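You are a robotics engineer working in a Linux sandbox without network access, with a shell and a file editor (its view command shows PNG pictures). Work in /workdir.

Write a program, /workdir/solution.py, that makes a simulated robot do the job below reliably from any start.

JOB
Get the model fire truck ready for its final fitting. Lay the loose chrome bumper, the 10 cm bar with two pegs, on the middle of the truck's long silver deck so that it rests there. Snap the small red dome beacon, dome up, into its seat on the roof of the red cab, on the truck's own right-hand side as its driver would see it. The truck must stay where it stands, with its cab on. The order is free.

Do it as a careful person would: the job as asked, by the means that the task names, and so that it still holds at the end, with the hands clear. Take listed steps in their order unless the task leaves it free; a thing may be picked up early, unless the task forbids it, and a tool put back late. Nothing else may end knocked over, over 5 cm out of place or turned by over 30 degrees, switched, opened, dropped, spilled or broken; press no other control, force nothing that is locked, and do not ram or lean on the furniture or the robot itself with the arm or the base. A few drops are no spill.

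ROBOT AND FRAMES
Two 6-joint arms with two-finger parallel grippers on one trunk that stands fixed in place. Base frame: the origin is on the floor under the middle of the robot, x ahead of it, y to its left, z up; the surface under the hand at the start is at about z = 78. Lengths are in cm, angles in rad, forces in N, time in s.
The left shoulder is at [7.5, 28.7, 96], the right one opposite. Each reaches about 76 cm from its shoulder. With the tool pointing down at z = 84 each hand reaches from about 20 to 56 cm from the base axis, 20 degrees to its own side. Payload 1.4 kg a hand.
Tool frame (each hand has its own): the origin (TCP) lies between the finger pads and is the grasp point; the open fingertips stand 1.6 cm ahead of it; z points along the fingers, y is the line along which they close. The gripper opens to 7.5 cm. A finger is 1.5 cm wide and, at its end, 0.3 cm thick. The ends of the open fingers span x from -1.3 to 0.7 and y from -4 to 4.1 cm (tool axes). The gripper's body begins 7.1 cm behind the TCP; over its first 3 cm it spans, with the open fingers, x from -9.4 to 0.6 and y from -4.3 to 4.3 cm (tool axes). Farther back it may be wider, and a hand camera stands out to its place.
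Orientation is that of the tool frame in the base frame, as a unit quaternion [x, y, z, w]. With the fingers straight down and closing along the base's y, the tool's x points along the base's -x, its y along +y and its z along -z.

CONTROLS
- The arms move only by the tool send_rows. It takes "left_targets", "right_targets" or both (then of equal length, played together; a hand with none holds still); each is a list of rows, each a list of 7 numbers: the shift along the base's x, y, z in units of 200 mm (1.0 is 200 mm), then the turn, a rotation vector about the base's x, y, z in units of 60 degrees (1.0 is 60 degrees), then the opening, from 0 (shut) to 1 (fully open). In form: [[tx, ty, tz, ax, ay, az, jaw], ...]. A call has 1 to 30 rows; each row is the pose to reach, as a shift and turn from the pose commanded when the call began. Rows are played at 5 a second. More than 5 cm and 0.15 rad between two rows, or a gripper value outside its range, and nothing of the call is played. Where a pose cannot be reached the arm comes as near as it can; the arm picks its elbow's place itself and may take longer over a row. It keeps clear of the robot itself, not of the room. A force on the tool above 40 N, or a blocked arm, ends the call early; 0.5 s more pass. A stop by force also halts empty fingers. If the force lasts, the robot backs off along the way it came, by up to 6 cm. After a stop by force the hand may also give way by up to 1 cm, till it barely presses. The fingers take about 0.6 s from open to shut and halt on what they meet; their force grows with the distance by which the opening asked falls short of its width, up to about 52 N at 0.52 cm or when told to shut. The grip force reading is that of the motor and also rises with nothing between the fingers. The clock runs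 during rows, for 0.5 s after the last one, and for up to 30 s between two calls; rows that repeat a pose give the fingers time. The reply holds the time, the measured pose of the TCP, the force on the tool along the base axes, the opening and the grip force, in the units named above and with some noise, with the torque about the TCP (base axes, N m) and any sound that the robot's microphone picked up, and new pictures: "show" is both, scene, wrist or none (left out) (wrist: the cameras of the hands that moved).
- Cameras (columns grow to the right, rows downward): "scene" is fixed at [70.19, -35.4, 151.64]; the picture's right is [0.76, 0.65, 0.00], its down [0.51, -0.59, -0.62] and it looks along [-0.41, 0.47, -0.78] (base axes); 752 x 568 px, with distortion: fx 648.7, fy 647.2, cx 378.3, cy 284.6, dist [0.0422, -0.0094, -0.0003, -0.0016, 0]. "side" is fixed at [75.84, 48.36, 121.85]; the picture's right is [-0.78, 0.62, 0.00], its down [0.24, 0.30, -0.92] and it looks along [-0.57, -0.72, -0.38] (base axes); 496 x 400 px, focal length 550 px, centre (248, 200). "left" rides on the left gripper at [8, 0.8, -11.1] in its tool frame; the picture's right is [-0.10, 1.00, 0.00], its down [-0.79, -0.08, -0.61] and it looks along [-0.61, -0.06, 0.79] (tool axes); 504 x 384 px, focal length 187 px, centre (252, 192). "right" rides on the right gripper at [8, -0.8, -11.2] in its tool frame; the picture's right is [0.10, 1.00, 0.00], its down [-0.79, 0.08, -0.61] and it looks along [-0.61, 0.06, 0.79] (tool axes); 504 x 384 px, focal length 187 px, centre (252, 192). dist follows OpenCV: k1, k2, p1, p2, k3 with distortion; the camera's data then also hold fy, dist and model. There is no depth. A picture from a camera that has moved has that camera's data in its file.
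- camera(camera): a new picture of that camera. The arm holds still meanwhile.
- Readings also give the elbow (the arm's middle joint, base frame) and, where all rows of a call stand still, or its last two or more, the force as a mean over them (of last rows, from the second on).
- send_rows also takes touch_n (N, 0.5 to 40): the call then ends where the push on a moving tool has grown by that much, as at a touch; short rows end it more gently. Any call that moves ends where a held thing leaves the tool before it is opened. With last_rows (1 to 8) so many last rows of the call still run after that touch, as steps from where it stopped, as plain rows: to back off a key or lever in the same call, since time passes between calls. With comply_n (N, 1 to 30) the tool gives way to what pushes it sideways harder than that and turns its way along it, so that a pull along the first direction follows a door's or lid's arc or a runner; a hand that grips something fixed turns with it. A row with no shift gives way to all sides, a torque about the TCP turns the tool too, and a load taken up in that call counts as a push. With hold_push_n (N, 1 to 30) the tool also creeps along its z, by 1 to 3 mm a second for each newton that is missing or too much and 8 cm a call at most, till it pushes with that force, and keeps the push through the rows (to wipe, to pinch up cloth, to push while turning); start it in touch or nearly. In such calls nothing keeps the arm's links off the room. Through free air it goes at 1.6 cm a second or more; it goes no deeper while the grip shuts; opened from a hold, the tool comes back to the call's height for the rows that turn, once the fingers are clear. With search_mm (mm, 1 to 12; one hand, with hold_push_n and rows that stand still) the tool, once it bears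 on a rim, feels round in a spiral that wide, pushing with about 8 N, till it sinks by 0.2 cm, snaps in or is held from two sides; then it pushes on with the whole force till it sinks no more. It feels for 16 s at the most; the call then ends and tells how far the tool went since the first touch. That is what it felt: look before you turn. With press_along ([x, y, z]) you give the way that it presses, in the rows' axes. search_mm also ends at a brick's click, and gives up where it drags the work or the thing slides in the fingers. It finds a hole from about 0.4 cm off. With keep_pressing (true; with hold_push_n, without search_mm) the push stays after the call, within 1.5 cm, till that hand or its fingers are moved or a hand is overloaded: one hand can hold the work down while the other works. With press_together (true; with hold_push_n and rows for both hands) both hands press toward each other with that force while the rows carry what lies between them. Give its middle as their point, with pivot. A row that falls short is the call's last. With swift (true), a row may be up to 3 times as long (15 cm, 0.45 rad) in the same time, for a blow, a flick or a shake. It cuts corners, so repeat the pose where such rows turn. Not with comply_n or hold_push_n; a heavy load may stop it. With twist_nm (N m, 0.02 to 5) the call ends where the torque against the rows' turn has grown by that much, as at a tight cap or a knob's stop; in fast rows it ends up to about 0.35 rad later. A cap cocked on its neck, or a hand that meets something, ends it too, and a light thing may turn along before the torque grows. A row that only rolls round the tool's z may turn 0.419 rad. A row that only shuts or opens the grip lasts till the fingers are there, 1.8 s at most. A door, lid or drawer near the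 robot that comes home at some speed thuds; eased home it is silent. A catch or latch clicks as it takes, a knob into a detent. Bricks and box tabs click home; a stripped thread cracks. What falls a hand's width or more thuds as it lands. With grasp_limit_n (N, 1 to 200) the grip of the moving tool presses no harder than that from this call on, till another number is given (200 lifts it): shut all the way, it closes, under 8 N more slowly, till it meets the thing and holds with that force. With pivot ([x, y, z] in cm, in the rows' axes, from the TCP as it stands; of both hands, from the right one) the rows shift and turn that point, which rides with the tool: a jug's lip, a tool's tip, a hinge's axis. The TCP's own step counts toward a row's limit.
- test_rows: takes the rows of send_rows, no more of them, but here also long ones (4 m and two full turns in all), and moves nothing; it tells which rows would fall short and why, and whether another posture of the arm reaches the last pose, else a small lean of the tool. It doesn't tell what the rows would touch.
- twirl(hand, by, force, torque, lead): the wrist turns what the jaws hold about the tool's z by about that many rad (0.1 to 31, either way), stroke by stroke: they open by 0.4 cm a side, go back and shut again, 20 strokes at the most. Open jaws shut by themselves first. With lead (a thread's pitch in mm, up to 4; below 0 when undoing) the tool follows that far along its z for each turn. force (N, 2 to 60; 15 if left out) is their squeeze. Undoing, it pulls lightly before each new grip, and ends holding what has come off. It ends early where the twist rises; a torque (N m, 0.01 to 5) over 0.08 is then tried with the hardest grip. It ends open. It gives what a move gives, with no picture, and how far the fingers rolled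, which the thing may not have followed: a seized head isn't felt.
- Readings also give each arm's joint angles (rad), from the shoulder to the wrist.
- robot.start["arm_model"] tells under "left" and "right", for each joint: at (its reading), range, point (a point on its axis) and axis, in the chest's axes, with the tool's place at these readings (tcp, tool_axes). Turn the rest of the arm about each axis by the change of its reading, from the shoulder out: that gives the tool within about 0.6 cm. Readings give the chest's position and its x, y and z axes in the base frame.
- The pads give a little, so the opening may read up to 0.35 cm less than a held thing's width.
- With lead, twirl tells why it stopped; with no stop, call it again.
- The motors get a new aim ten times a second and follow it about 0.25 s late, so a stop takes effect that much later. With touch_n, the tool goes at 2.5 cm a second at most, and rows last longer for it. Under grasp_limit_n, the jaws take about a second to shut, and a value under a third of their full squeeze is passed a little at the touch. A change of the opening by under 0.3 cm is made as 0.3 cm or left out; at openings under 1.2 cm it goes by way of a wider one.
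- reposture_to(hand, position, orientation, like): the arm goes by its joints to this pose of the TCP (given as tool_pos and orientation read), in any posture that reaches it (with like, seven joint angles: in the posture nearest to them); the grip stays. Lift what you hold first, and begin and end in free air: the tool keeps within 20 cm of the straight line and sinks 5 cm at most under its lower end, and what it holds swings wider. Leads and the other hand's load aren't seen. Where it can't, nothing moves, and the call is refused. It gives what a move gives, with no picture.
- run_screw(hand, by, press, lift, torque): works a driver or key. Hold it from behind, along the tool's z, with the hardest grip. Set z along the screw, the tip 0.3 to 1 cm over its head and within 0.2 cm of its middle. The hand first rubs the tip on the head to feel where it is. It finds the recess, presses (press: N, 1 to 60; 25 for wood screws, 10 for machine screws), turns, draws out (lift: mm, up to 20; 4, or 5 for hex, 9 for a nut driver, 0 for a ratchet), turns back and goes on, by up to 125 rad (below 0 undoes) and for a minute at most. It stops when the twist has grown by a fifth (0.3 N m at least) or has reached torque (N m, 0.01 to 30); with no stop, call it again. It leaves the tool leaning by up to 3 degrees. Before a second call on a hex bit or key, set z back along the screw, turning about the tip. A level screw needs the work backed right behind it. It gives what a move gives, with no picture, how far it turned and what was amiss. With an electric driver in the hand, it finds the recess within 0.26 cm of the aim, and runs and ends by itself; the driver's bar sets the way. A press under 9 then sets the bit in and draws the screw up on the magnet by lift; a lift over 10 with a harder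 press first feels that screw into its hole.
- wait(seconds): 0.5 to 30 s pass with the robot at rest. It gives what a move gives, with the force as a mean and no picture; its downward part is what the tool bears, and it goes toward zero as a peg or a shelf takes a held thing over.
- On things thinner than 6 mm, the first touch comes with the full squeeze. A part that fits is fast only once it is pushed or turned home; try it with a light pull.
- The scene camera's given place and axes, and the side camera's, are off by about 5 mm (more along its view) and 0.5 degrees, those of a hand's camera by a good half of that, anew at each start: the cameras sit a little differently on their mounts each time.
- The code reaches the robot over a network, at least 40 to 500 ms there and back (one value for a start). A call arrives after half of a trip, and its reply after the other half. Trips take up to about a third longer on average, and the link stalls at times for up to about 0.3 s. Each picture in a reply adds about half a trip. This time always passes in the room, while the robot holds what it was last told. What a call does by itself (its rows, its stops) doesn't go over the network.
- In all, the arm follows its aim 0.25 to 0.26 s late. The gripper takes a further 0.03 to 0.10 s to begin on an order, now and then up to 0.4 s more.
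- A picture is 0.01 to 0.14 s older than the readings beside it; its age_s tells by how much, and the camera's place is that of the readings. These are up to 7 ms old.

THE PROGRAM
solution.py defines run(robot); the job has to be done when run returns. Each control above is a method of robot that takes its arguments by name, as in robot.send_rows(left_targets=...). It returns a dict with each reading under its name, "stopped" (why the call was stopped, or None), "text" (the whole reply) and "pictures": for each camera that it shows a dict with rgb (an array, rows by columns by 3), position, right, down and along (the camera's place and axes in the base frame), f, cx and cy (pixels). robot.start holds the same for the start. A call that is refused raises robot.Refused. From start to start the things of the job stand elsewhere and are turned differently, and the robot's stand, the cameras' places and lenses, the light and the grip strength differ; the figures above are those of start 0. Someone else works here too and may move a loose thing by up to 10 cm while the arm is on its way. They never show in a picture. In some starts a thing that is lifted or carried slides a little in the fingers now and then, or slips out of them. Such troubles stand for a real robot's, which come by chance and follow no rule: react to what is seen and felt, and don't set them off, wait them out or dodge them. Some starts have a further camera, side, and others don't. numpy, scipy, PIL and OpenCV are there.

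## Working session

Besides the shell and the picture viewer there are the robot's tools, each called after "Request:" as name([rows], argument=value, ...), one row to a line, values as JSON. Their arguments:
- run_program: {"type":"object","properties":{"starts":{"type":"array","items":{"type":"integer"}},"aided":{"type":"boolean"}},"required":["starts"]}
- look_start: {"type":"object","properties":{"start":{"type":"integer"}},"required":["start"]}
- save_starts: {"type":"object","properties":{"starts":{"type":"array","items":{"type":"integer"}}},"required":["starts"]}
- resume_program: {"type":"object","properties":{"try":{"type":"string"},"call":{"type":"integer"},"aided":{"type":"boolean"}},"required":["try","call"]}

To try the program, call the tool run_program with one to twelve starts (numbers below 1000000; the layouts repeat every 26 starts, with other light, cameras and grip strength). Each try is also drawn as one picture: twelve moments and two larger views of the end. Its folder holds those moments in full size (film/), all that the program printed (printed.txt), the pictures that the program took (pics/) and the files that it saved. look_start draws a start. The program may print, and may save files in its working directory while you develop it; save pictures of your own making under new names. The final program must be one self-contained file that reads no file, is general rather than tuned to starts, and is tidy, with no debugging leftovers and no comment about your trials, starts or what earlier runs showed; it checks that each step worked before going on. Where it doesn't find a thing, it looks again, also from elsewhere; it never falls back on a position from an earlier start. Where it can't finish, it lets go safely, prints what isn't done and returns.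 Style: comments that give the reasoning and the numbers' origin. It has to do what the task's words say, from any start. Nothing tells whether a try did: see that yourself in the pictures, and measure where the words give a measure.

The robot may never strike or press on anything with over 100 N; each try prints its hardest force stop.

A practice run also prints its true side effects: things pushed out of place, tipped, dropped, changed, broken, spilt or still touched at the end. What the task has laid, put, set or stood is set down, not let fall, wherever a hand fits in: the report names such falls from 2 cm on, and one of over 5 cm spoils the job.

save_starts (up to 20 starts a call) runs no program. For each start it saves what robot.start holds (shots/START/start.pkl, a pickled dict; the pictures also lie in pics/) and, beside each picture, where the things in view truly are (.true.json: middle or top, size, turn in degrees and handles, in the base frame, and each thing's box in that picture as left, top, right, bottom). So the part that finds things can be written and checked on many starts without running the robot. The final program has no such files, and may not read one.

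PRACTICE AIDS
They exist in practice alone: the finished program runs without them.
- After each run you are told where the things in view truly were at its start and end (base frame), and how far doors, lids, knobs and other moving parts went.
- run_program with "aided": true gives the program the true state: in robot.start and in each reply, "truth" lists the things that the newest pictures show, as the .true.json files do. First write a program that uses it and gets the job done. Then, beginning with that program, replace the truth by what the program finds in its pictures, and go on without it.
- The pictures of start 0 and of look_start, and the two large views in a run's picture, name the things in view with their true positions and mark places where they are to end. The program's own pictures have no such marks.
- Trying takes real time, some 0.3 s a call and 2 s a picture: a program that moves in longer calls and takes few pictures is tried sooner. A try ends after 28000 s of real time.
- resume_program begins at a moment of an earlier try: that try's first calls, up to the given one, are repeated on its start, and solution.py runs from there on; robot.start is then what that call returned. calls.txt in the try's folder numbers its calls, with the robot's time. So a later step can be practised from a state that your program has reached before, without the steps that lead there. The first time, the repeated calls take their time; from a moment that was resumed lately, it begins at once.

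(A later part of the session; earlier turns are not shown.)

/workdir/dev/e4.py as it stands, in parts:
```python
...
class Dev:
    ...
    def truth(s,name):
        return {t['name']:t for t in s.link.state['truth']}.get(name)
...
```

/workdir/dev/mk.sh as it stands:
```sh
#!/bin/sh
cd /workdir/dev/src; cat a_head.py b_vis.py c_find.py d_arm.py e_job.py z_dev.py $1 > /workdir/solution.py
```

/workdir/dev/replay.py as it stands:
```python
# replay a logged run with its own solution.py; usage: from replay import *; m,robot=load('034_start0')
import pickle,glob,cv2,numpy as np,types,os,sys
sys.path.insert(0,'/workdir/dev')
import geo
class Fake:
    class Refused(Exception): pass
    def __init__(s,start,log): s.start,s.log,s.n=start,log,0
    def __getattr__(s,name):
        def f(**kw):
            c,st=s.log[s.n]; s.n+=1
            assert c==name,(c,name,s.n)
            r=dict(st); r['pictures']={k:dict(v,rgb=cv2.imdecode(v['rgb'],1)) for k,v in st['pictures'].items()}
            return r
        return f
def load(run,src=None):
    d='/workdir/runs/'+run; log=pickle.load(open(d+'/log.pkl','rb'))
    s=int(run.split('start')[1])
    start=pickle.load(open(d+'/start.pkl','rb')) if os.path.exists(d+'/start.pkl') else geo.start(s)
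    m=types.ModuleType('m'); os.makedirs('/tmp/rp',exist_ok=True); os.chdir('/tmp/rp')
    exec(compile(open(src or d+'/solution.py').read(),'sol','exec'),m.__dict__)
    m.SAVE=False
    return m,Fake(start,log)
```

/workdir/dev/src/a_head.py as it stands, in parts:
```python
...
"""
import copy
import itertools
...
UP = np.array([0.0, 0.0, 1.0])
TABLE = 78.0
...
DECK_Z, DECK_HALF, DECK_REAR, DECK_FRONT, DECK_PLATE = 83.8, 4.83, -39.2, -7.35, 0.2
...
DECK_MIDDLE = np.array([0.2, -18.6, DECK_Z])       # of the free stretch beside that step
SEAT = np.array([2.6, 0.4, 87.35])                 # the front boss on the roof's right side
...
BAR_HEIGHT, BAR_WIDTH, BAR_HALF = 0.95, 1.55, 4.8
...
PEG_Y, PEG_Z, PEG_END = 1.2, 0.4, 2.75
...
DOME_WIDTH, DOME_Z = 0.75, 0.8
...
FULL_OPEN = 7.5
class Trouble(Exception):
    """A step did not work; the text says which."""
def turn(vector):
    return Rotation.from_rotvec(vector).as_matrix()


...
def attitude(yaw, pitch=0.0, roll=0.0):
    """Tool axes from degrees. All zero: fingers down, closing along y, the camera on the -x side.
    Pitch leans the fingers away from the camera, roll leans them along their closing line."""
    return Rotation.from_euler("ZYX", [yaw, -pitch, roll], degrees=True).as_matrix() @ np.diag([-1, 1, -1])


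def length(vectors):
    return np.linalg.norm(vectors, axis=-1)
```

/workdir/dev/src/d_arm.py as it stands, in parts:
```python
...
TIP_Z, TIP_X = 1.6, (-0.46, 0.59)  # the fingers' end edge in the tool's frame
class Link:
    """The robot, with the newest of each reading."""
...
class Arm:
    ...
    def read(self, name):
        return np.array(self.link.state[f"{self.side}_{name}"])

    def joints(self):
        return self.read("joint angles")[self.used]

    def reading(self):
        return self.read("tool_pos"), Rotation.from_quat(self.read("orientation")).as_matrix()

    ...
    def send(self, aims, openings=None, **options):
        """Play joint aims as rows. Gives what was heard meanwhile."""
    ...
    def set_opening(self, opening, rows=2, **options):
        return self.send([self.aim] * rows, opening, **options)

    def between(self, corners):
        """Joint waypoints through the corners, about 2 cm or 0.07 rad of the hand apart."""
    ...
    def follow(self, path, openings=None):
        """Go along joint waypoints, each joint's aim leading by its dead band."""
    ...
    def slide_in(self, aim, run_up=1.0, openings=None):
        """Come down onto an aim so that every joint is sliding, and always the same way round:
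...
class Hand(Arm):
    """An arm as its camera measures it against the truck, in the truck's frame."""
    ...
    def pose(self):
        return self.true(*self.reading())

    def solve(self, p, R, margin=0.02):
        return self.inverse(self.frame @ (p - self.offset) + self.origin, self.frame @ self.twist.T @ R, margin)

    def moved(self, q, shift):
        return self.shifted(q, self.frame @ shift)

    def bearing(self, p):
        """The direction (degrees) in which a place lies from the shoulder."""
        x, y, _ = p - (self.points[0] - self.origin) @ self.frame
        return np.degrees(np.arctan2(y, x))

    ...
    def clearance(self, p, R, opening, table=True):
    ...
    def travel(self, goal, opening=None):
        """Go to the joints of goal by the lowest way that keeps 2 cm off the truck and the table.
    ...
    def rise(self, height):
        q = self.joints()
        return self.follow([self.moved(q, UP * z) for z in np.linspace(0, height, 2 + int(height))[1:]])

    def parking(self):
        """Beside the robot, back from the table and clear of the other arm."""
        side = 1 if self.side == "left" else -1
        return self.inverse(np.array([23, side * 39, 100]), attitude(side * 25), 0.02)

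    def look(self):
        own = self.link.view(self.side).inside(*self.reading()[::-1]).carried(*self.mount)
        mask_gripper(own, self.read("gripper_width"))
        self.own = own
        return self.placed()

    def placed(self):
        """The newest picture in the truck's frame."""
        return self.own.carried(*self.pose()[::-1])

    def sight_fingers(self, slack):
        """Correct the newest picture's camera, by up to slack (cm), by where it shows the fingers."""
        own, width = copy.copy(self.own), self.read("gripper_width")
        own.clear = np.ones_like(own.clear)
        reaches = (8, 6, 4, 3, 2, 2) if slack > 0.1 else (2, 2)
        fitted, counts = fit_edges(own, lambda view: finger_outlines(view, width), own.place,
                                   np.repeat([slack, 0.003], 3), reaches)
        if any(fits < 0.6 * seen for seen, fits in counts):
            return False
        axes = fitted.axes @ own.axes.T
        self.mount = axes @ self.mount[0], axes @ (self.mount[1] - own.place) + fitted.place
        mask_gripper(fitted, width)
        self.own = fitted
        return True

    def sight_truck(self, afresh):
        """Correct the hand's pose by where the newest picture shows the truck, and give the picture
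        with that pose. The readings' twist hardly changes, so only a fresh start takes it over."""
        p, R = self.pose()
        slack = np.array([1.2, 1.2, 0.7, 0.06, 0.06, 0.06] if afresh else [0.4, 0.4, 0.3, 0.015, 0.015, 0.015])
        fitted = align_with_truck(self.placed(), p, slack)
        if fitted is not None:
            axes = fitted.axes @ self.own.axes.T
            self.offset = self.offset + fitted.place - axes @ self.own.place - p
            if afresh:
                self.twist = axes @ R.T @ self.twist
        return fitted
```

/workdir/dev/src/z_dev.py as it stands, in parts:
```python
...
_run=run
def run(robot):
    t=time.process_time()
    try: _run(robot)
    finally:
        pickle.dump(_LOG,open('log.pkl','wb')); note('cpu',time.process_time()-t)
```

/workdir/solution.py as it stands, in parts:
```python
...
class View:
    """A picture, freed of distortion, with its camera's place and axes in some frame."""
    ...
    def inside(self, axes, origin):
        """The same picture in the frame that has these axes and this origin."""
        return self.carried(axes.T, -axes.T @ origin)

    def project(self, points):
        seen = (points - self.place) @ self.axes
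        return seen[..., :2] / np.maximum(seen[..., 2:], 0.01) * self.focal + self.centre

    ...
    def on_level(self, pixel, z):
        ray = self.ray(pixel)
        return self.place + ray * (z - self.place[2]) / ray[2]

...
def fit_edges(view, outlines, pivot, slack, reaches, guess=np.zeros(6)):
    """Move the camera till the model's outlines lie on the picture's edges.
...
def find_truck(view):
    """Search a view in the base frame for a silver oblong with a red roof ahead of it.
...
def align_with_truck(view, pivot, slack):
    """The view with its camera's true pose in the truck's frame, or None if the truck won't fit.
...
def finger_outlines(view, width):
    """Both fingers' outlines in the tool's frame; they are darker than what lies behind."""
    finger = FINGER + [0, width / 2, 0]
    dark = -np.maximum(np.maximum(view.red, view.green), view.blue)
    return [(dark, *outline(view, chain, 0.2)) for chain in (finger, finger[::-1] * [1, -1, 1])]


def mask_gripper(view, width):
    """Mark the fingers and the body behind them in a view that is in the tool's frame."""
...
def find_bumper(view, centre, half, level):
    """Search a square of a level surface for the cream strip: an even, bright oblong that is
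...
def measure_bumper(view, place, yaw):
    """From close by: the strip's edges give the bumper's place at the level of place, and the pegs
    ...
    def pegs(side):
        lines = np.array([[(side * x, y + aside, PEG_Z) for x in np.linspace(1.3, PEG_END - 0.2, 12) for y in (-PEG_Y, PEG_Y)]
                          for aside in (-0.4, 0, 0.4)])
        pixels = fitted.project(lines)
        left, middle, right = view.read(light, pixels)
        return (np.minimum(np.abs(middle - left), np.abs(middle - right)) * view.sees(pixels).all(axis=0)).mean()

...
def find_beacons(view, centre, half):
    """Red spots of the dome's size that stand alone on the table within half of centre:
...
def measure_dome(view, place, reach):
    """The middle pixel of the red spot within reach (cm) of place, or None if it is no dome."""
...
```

```bash
cd /workdir/dev/src; cp -r ../src ../src_034; python3 - <<'EOF'
s=open('d_arm.py').read()
old=s[s.index("    def sight_fingers"):s.index("    def sight_truck")]
new='''    def sight_fingers(self, afresh):
        """Correct the camera's seat by where the newest picture shows the fingers. Only wide open
        do they tell their distance; after that, just their middle is followed."""
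        own, width = copy.copy(self.own), self.read("gripper_width")
        own.clear = np.ones_like(own.clear)
        slack, reaches = ([0.3, 0.3, 0.3, 0.003, 0.003, 0.003], (8, 6, 4, 3, 2, 2)) if afresh else ([0, 0.05, 0, 0, 0, 0], (2, 2))
        fitted, counts = fit_edges(own, lambda view: finger_outlines(view, width), own.place, np.array(slack), reaches)
        if any(fits < 0.6 * seen for seen, fits in counts):
            return False
        axes = fitted.axes @ own.axes.T
        self.mount = axes @ self.mount[0], axes @ (self.mount[1] - own.place) + fitted.place
        mask_gripper(fitted, width)
        self.own = fitted
        return True

'''
s=s.replace(old,new)
open('d_arm.py','w').write(s)
EOF
cat > e_job.py <<'EOF'
# ---------------------------------------------------------------- the job

ROOF_MIDDLE = np.array([0.0, 0.0, 87.0])
HOLD_DOWN = np.array([0.5, -27.0, DECK_Z])  # just ahead of the rear axle, so that all wheels bear
HOVER = 4.5         # the height from which a hand has its last wide look, 2 cm over the bumper's lamps
TOUCH_GAP = 0.1     # the fingertips' outline stays this far above what they rest on
DOME_GRIP_Z = 0.45  # ... over the peg's end: on the dome's straight part, and off the roof once seated
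DOME_STRADDLE = 2.8

# The ways to take the bumper: the hand's yaw from the pegs' direction (degrees), where along that
# direction the fingers go, and their opening as they come down: across the bar, or round both pegs.
Grip = collections.namedtuple("Grip", "yaw x straddle cost")
GRIPS = [Grip(-90, -0.15, 2.8, 0), Grip(90, -0.15, 2.8, 0), Grip(0, 2.0, 3.9, 8), Grip(180, 2.0, 3.9, 8)]
TIP_MIDDLE = np.mean(TIP_X)


def note(*words):
    pass


def lowest_tip(R, opening):
    """The height of the fingers' lowest corner over the TCP (below 0)."""
    return min(R[2] @ [x, side * opening / 2, TIP_Z] for x in TIP_X for side in (-1, 1))


def over(place, R, grip_x, height, opening):
    """The TCP's place that puts the point grip_x of the fingers' end edge straight above place,
    with their lowest corner at that height over it."""
    p = place - R @ [grip_x, 0, TIP_Z]
    return np.r_[p[:2], place[2] + height - lowest_tip(R, opening)]


class Job:
    def __init__(self, robot):
        self.link = Link(robot)
        self.left, self.right = self.hands = [Hand(self.link, side) for side in ("left", "right")]
        self.fixed = [name for name in ("scene", "side") if name in robot.start["pictures"]]
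        self.first_views = [View(robot.start["pictures"][side]) for side in ("left", "right")]

    # -------- finding the way about

    def survey(self):
        """Fold both arms back, which frees the view, and find the truck."""
        for hand in self.hands:
            hand.follow(hand.between([hand.joints(), hand.parking()]), FULL_OPEN)
        # The fixed cameras' places are the better known; the hands' first pictures are the reserve.
        for view in itertools.chain((self.link.view(name) for name in reversed(self.fixed)), self.first_views):
            _, origin, yaw = find_truck(view)
            fitted = self.align_fixed(view.inside(turn(UP * yaw), origin))
            if fitted is not None:
                axes = view.axes @ fitted.axes.T
                frame = turn(UP * np.arctan2(axes[1, 0], axes[0, 0]))
                roof = view.on_level(fitted.project(ROOF_MIDDLE), ROOF_MIDDLE[2])
                for hand in self.hands:
                    hand.frame, hand.origin = frame, roof - ROOF_MIDDLE
                note("truck", hand.origin, np.degrees(np.arctan2(axes[1, 0], axes[0, 0])))
                return
        raise Trouble("the truck is not to be seen")

    @staticmethod
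    def align_fixed(view):
        # The truck may be some cm and degrees off, the camera's own tilt only about 0.5 degrees.
        return align_with_truck(view, ROOF_MIDDLE, np.array([1.5, 1.5, 0.4, 0.008, 0.008, 0.06]))

    def fixed_views(self):
        """New pictures of the fixed cameras, in the truck's frame."""
        for name in self.fixed:
            view = self.link.view(name).inside(self.left.frame, self.left.origin)
            yield self.align_fixed(view) or view

    @staticmethod
    def park(hand):
        if np.abs(hand.joints() - hand.parking()).max() > 0.2:
            hand.travel(hand.parking())

    def lookout(self, hand, place):
        """Look down on the truck and on place from above, and take the hand's bearings anew."""
        # Looking slantwise along the truck shows the roof and the whole deck.
        y = np.clip(place[1], -22, 0)
        yaw = -40 if y > -8 else hand.bearing(place) / 2
        for x, z in ((3, 94), (0, 96), (-4, 94)):
            p = np.array([x, y, z])
            choices = (hand.solve(p, attitude(yaw, pitch), 0.05) for pitch in range(5, 41, 5))
            q = next((q for q in choices if q is not None), None)
            if q is not None:
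                hand.travel(q, FULL_OPEN)
                hand.look()
                if hand.sight_fingers(afresh=True):
                    view = hand.sight_truck(afresh=True)
                    note("lookout", hand, view is not None)
                    if view is not None:
                        return view
        raise Trouble(f"the {hand.side} hand's camera can't make out the truck")

    @staticmethod
    def home_in(hand, aim, measure, tolerance, tries, openings=None):
        """Slide in again and again, correcting the aim, till the error that measure() gives (cm, in
        the truck's frame) passes tolerance(error). Gives the aim and whether it passed."""
        for count in range(tries):
            hand.slide_in(aim, openings=openings)
            error = measure()
            note("  home_in", error)
            if tolerance(error):
                return aim, True
            # Later errors are mostly chance, which should not be followed in full.
            aim = hand.moved(aim, error * (0.85 if count < 1 or length(error) > 0.6 else 0.5 if count < 4 else 0.3))
        return aim, False

    # -------- taking a part

    @staticmethod
    def rate(hand, place, R, grip_x, opening, elbow):
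        """What it costs to stand at place: coming near the truck, and bending the elbow less than
        the given angle (rad). A stretched arm jumps by millimetres whenever it is told anything."""
        p = over(place, R, grip_x, 0, opening)
        gap = min(hand.clearance(p + z * UP, R, opening, table=False) for z in (0, 2, HOVER))
        q = hand.solve(p, R, 0.06) if gap > 0.3 else None
        return np.inf if q is None else 25 * max(0, 1.5 - gap) + 100 * max(0, elbow - q[2])

    @staticmethod
    def cheapest(choices, rate):
        """Of the choices, each a cost followed by the arguments of rate, the one that costs least
        once rate's cost is added; or None."""
        best = np.inf, None
        for cost, *choice in sorted(choices):
            if cost < best[0]:
                best = min(best, (cost + rate(*choice), *choice), key=lambda rated: rated[0])
        return best if best[0] < np.inf else None

    @staticmethod
    def feel(hand, aim, level):
        """From aim, go down till the fingers meet a surface near that level. The camera gives its
        height only to some millimetres, and a grip needs it to one.
        Gives the aim at which they just touch; the hand is left pressing with about 6 N."""
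        def height():
            p, R = hand.pose()
            return p[2] + lowest_tip(R, hand.opening) - TOUCH_GAP - level

        start = height()
        for below in (0.9, 1.4, 1.9):
            hand.slide_in(hand.moved(aim, -(start + below) * UP))
            found = height()
            note("touch", hand, below, found)
            if found + below > 0.7:  # held up by more than friction could
                hand.offset = hand.offset - found * UP
                return hand.moved(aim, (found - start) * UP)
        raise Trouble("the fingers don't meet the surface")

    # -------- the bumper

    def seek_bumper(self):
        for view in self.fixed_views():
            score, place, yaw = find_bumper(view, np.array([10.0, -18.0]), 34, TABLE)
            note("seek bumper", score, place, np.degrees(yaw))
            if score > 0.32:
                return place, yaw
        raise Trouble("the bumper is not to be seen")

    def sight_bumper(self, view, near, reach, level=TABLE):
        score, place, yaw = find_bumper(view, near, reach, level)
        found = measure_bumper(view, place, yaw) if score > 0.2 else None
        note("sight bumper", score, found)
        return found

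    @staticmethod
    def plan_deck(hand, grip, pitch):
        """The hand's attitude that lays the bumper along the deck, or None."""
        for yaw in sorted((grip.yaw, grip.yaw - 180), key=lambda yaw: -np.cos(np.radians(yaw - hand.bearing(DECK_MIDDLE)))):
            if hand.solve(DECK_MIDDLE + 3 * UP, attitude(yaw, pitch), 0.05) is not None:
                return attitude(yaw, pitch)
        return None

    def plan_bumper(self, hand, place, yaw):
        """The most upright way to take the bumper that also reaches the deck: (cost, grip, pitch,
        roll). Rolling lifts one pad off the low bar, so it costs the most."""
        def rate(grip, pitch, roll):
            cost = self.rate(hand, place + grip.x * turn(UP * yaw)[:, 0], attitude(np.degrees(yaw) + grip.yaw, pitch, roll),
                             TIP_MIDDLE, grip.straddle, 0.8)
            return cost if cost == np.inf or self.plan_deck(hand, grip, pitch) is not None else np.inf

        return self.cheapest([(grip.cost + abs(pitch) + 3 * abs(roll), grip, pitch, roll) for grip in GRIPS
                              for pitch in range(-20, 41, 4) for roll in (range(-24, 25, 4) if grip.x < 0 else [0])], rate)

    def take_bumper(self):
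        """Gives the hand that holds it, the hand's attitude for the deck and the bumper's axes and
        origin in the tool's frame."""
        place, yaw = self.seek_bumper()
        plans = [(plan[0] + 5 * (hand is self.left), hand) for hand in self.hands if (plan := self.plan_bumper(hand, place, yaw))]
        if not plans:
            raise Trouble("the bumper is out of reach")
        hand = min(plans, key=lambda plan: plan[0])[1]
        view = self.lookout(hand, place)
        score, *found = find_bumper(view, place, 12, TABLE)
        note("lookout bumper", score, found)
        if score > 0.32:
            place, yaw = measure_bumper(view, *found) or found

        def goal(R, height):
            return over(place + grip.x * turn(UP * yaw)[:, 0], R, TIP_MIDDLE, height, grip.straddle)

        for _ in range(4):  # till it is found where it was expected
            plan = self.plan_bumper(hand, place, yaw)
            note("plan", hand.side, plan)
            if plan is None:
                raise Trouble("the bumper is out of reach")
            _, grip, pitch, roll = plan
            R = attitude(np.degrees(yaw) + grip.yaw, pitch, roll)
            hand.travel(hand.moved(hand.solve(goal(R, 0), R), HOVER * UP), grip.straddle)
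            found = self.sight_bumper(hand.look(), place, 12)
            if found is None:
                raise Trouble("the bumper is not where it was")
            (was, was_yaw), (place, yaw) = (place, yaw), found
            if length(place - was) < 1.5 and np.cos(yaw - was_yaw) > np.cos(0.07):
                break

        def error(height):
            nonlocal place
            found = measure_bumper(hand.look(), place, yaw)
            note("  track bumper", found)
            place = found[0] if found else place
            p, now = hand.pose()
            return goal(now, height) - p

        aim = hand.moved(hand.joints(), error(1.9))
        aim, there = self.home_in(hand, aim, lambda: error(1.9), lambda e: length(e[:2]) < 0.2 and abs(e[2]) < 0.4, 8)
        # The fingers stay lightly on the table, which keeps them at the low bar's height.
        aim = hand.moved(self.feel(hand, aim, TABLE), -0.3 * UP)
        aim, there = self.home_in(hand, aim, lambda: error(0) * [1, 1, 0], lambda e: length(e) < 0.3, 6)
        p, R = hand.pose()
        held = R.T @ (place - p)
        held[1] = 0 if grip.x > 0 else held[1]
        axes = R.T @ turn(UP * yaw)
        hand.set_opening(0, 3)
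        note("closed bumper", hand.read("gripper_width"), held)
        hand.rise(3)
        hand.look()
        note("lifted bumper", hand.read("gripper_width"))
        if hand.read("gripper_width") < 0.4:
            raise Trouble("the bumper is not in the fingers")
        hand.load = np.array([[*(held + axes @ [0, y, 1]), 1] for y in (-4, 0, 4)])
        return hand, self.plan_deck(hand, grip, pitch), grip, axes, held

    def lay_bumper(self):
        hand, R, grip, axes, held = self.take_bumper()
        # The whole of it, pegs included, is to lie in the middle, a little away from the step.
        middle = held + axes[:, 0] * (PEG_END - BAR_WIDTH / 2) / 2
        goal = DECK_MIDDLE + [0.3, 0, 0] - R @ middle
        aim = hand.solve(goal + 1.0 * UP, R, 0)
        hand.travel(hand.moved(aim, 1.5 * UP))
        note("carried", hand.read("gripper_width"))

        def error(height):
            hand.look()
            note("sight bumper", hand.sight_truck(afresh=False) is not None, hand)
            return goal + height * UP - hand.pose()[0]

        aim, _ = self.home_in(hand, aim, lambda: error(1.0), lambda e: length(e) < 0.3, 4)
        hand.slide_in(hand.moved(aim, -1.5 * UP))
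        note("down bumper", error(0), hand.read("gripper_width"))
        hand.send([hand.aim] * 5, np.linspace(hand.read("gripper_width"), grip.straddle, 5))
        hand.load = np.zeros((0, 4))
        hand.rise(4)
        view = hand.look()
        note("final", self.sight_bumper(view, DECK_MIDDLE, 6, DECK_Z))

    # -------- the beacon

    def seek_beacon(self):
        for view in self.fixed_views():
            found = find_beacons(view, np.array([10.0, -10.0, 0]), 32)
            note("seek beacon", found[:2])
            if found and found[0][0] > 0.13:
                return found[0][1]
        raise Trouble("the beacon is not to be seen")

    @staticmethod
    def dome_grip_x(pitch):
        """A leaning pad reaches lowest at one corner, so the dome is taken nearer to that."""
        return np.clip(0.15 + pitch / 70, -0.2, 0.45)

    @staticmethod
    def plan_seat(hand, pitch):
        """Best is the view from the front left, with the roof and the deck beside the fingers."""
        for yaw in sorted(range(-120, 121, 10), key=lambda yaw: abs(yaw + 29)):
            R = attitude(yaw, pitch)
            p = over(SEAT, R, 0.2, 0, 1)
            q = hand.solve(p, R, 0.1)
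            if q is not None and q[2] > 0.8:
                return R
        return None

    def plan_beacon(self, hand, dome):
        """The most upright way to take the beacon that also reaches the seat: (cost, yaw, pitch). The
        pads must stand plumb, since the dome lines up with them, and the less the hand turns
        afterwards the better."""
        pitches = [pitch for pitch in range(-15, 46, 3) if self.plan_seat(hand, pitch) is not None]
        return self.cheapest(
            [(abs(pitch - 6) + abs(yaw + 30) / 8, yaw, pitch) for pitch in pitches for yaw in range(-180, 180, 5)],
            lambda yaw, pitch: self.rate(hand, dome - DOME_Z * UP, attitude(yaw, pitch), self.dome_grip_x(pitch), DOME_STRADDLE, 0.95))

    def hold_truck(self, hand):
        """The seat lies ahead of the front axle, and the push that snaps the beacon in would about
        tip the truck. A few newtons on the deck prevent that, and keep it from rolling."""
        self.lookout(hand, HOLD_DOWN)
        yaw = hand.bearing(HOLD_DOWN)
        _, pitch = self.cheapest([(pitch, pitch) for pitch in range(0, 31, 5)], lambda pitch: self.rate(
            hand, HOLD_DOWN + 2 * UP, attitude(yaw, pitch), TIP_MIDDLE, 1.5, 1.1))
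        R = attitude(yaw, pitch)
        aim = hand.solve(over(HOLD_DOWN, R, TIP_MIDDLE, 1.5, 1.5), R)
        hand.travel(hand.moved(aim, 1.5 * UP), 1.5)
        hand.slide_in(aim)
        self.feel(hand, aim, DECK_Z)

    def take_beacon(self, hand, dome):
        found = find_beacons(self.lookout(hand, dome), dome, 12)
        if found and found[0][0] > 0.13:
            dome = found[0][1]
        for _ in range(4):  # till it is found where it was expected
            plan = self.plan_beacon(hand, dome)
            note("plan", hand.side, plan, dome)
            if plan is None:
                raise Trouble("the beacon is out of reach")
            R, grip_x = attitude(*plan[1:]), self.dome_grip_x(plan[2])
            hand.travel(hand.moved(hand.solve(over(dome - DOME_Z * UP, R, grip_x, 0, DOME_STRADDLE), R), HOVER * UP), DOME_STRADDLE)
            found = find_beacons(hand.look(), dome, 12)
            note("hover", found[:2], hand)
            if not found or found[0][0] < 0.2:
                raise Trouble("the beacon is not where it was")
            was, dome = dome, found[0][1]
            if length(dome - was) < 1.5:
                break

        def error(height):
            nonlocal dome
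            hand.look()
            hand.sight_fingers(afresh=False)
            view = hand.placed()
            pixel = measure_dome(view, dome, 1.0)
            if pixel is None:
                raise Trouble("the beacon is not where it was")
            dome = view.on_level(pixel, TABLE + DOME_Z)
            p, now = hand.pose()
            return over(dome - DOME_Z * UP, now, grip_x, height, DOME_WIDTH) - p

        aim = hand.moved(hand.joints(), error(2.0))
        aim, _ = self.home_in(hand, aim, lambda: error(2.0), lambda e: length(e[:2]) < 0.25 and abs(e[2]) < 0.4, 6)
        aim = hand.moved(self.feel(hand, aim, TABLE), (DOME_GRIP_Z - TOUCH_GAP) * UP)
        aim, _ = self.home_in(hand, aim, lambda: error(DOME_GRIP_Z), lambda e: length(e) < 0.25, 6)
        aim, there = self.home_in(hand, aim, lambda: error(DOME_GRIP_Z), lambda e: (
            abs(e @ R[:, 1]) < 0.04 and abs(e[2]) < 0.08 and length(e[:2]) < 0.15), 30, (2.6, 1.6))
        if not there:
            raise Trouble("the fingers won't centre on the beacon")
        p, now = hand.pose()
        held = now.T @ (dome - p) * [1, 0, 1]
        note("before close", hand, held)
        hand.set_opening(0, 1)
        hand.look()
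        note("closed", hand, hand.read("gripper_width"), hand.pose()[0] - p)
        hand.rise(3)
        hand.look()
        note("lifted", hand, hand.read("gripper_width"))
        pixel = measure_dome(hand.own, held, 0.6)
        if pixel is None or not 0.4 < hand.read("gripper_width") < 1.1:
            raise Trouble("the beacon is not in the fingers")
        up, ray = R[2], hand.own.ray(pixel)
        held = hand.own.place + ray * ((held - hand.own.place) @ up) / (ray @ up)
        note("held", held)
        return plan[2], held, pixel

    def seat_beacon(self):
        dome = self.seek_beacon()
        hand = self.left
        self.hold_truck(self.right)
        pitch, held, pixel = self.take_beacon(hand, dome)
        R, target = self.plan_seat(hand, pitch), SEAT + DOME_Z * UP
        hand.travel(hand.moved(hand.solve(target - R @ held, R, 0), 2.5 * UP))
        hand.look()
        note("over seat", hand.sight_truck(afresh=False) is not None, hand, hand.read("gripper_width"))
        aim = hand.solve(target + 0.6 * UP - R @ held, R, 0)

        def sight():
            hand.look()
            view = hand.sight_truck(afresh=False)
            if view is None:
                raise Trouble("the roof can't be made out")
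            note("  seat", hand)
            return view

        def error():
            sight()
            p, now = hand.pose()
            return target + 0.6 * UP - (p + now @ held)

        aim, _ = self.home_in(hand, aim, error, lambda e: length(e[:2]) < 0.15 and abs(e[2]) < 0.3, 8)
        free = hand.reading()[0][2]  # the height that this aim gives in free air
        drop, tried = 0.6 + 1.2, np.zeros(3)
        for count in range(20):
            heard = hand.slide_in(hand.moved(aim, -drop * UP), 2)
            push = hand.reading()[0][2] - (free - drop)
            miss = target - sight().on_level(pixel, target[2])
            p, now = hand.pose()
            note("peck", count, "ray", miss, "held", target - p - now @ held, "push", push, hand.read("wrist_force"), heard, hand.read("gripper_width"))
            if "snap" in heard:
                break
            drop += 0.7 * (1.4 - push)
            radius, angle = 0.1 * np.sqrt(count), 2.4 * count
            next_try = radius * np.array([np.cos(angle), np.sin(angle), 0])
            aim = hand.moved(aim, next_try - tried + (0.8 if count == 0 else 0.5) * (miss + tried))
            tried = next_try
        else:
            raise Trouble("the beacon doesn't snap in")
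        hand.send([hand.moved(hand.aim, (push - 0.3) * UP)] * 2)
        hand.send([hand.aim] * 4, np.linspace(0.5, 2.0, 4))
        hand.rise(3)
        hand.look()
        note("released", hand)


def run(robot):
    job = Job(robot)
    job.survey()
    for step in (job.seat_beacon, job.lay_bumper):
        try:
            step()
        except Trouble as trouble:
            print("NOT DONE", step.__name__, trouble)
            for hand in job.hands:
                hand.set_opening(3)
        for hand in job.hands:
            hand.rise(3)
            job.park(hand)
EOF
sed -i 's/^import copy/import collections\nimport copy/' a_head.py
python3 - <<'EOF'
s=open('z_dev.py').read()
s=s.replace("    try: _run(robot)","    pickle.dump(robot.start,open('start.pkl','wb'))\n    try: _run(robot)")
open('z_dev.py','w').write(s)
EOF
cd ..; ./mk.sh; cat > t8.py <<'EOF'
from replay import *
import time
m,_=load('034_start0','/workdir/solution.py')
class R: pass
for s in range(26):
    r=R(); r.start=geo.start(s); j=m.Job(r); o=geo.origin(s); T=geo.truth(s)
    for h in j.hands: h.origin=o
    b=T['chrome bumper']; yaw=np.radians(b['yaw']); place=np.r_[(np.array(b['centre'])-o)[:2],78]-0.89*np.array([np.cos(yaw),np.sin(yaw),0])
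    t=time.time(); out=[]
    for h in j.hands:
        p=j.plan_bumper(h,place,yaw)
        if p:
            Rr=m.attitude(b['yaw']+p[1].yaw,p[2],p[3]); pp=m.over(place+p[1].x*np.array([np.cos(yaw),np.sin(yaw),0]),Rr,.05,0,3)
            out.append('%s c%d g%d p%d r%d q%.2f gap%.1f'%(h.side[0],p[0],p[1].yaw,p[2],p[3],h.solve(pp,Rr)[2],h.clearance(pp,Rr,p[1].straddle,False)))
    t1=time.time()-t; pb=j.plan_beacon(j.left,np.array([12,-2.8,78.8]))
    print(s,o[:2],place[:2].round(1),b['yaw'],out,'be %d %d %d'%pb,'t %.1f %.1f'%(t1,time.time()-t-t1))
EOF
python3 t8.py
```

```text
0 [40.   4.8] [ 11.6 -15.8] 105.0 ['l c66 g180 p32 r0 q0.74 gap0.7', 'r c8 g-90 p8 r0 q0.89 gap4.3'] be 18 -55 21 t 0.2 0.3
1 [45.   9.8] [ 10.4 -19.3] 9.0 ['r c28 g0 p20 r0 q0.80 gap2.3'] be 24 -55 27 t 0.3 0.4
2 [40.   9.8] [ 12.8 -17.9] 147.0 ['l c82 g90 p20 r20 q0.77 gap1.7', 'r c12 g-90 p12 r0 q0.79 gap3.6'] be 12 -55 15 t 0.3 0.2
3 [40.   9.8] [ 12.3 -14.9] -123.0 ['r c20 g180 p12 r0 q0.92 gap1.5'] be 12 -55 15 t 0.2 0.2
4 [45.   9.8] [ 10.1 -35. ] 24.0 ['r c3 g-90 p0 r0 q0.83 gap1.3'] be 24 -55 27 t 0.2 0.4
5 [40.  14.8] [ 11.6 -23.9] 76.0 ['l c85 g-90 p24 r-12 q0.60 gap1.3', 'r c8 g-90 p8 r0 q0.83 gap4.2'] be 7 -50 9 t 0.2 0.1Traceback (most recent call last):
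  File "/workdir/dev/t8.py", line 14, in <module>
    out.append('%s c%d g%d p%d r%d q%.2f gap%.1f'%(h.side[0],p[0],p[1].yaw,p[2],p[3],h.solve(pp,Rr)[2],h.clearance(pp,Rr,p[1].straddle,False)))
                                                                                     ~~~~~~~~~~~~~~^^^
TypeError: 'NoneType' object is not subscriptable
```

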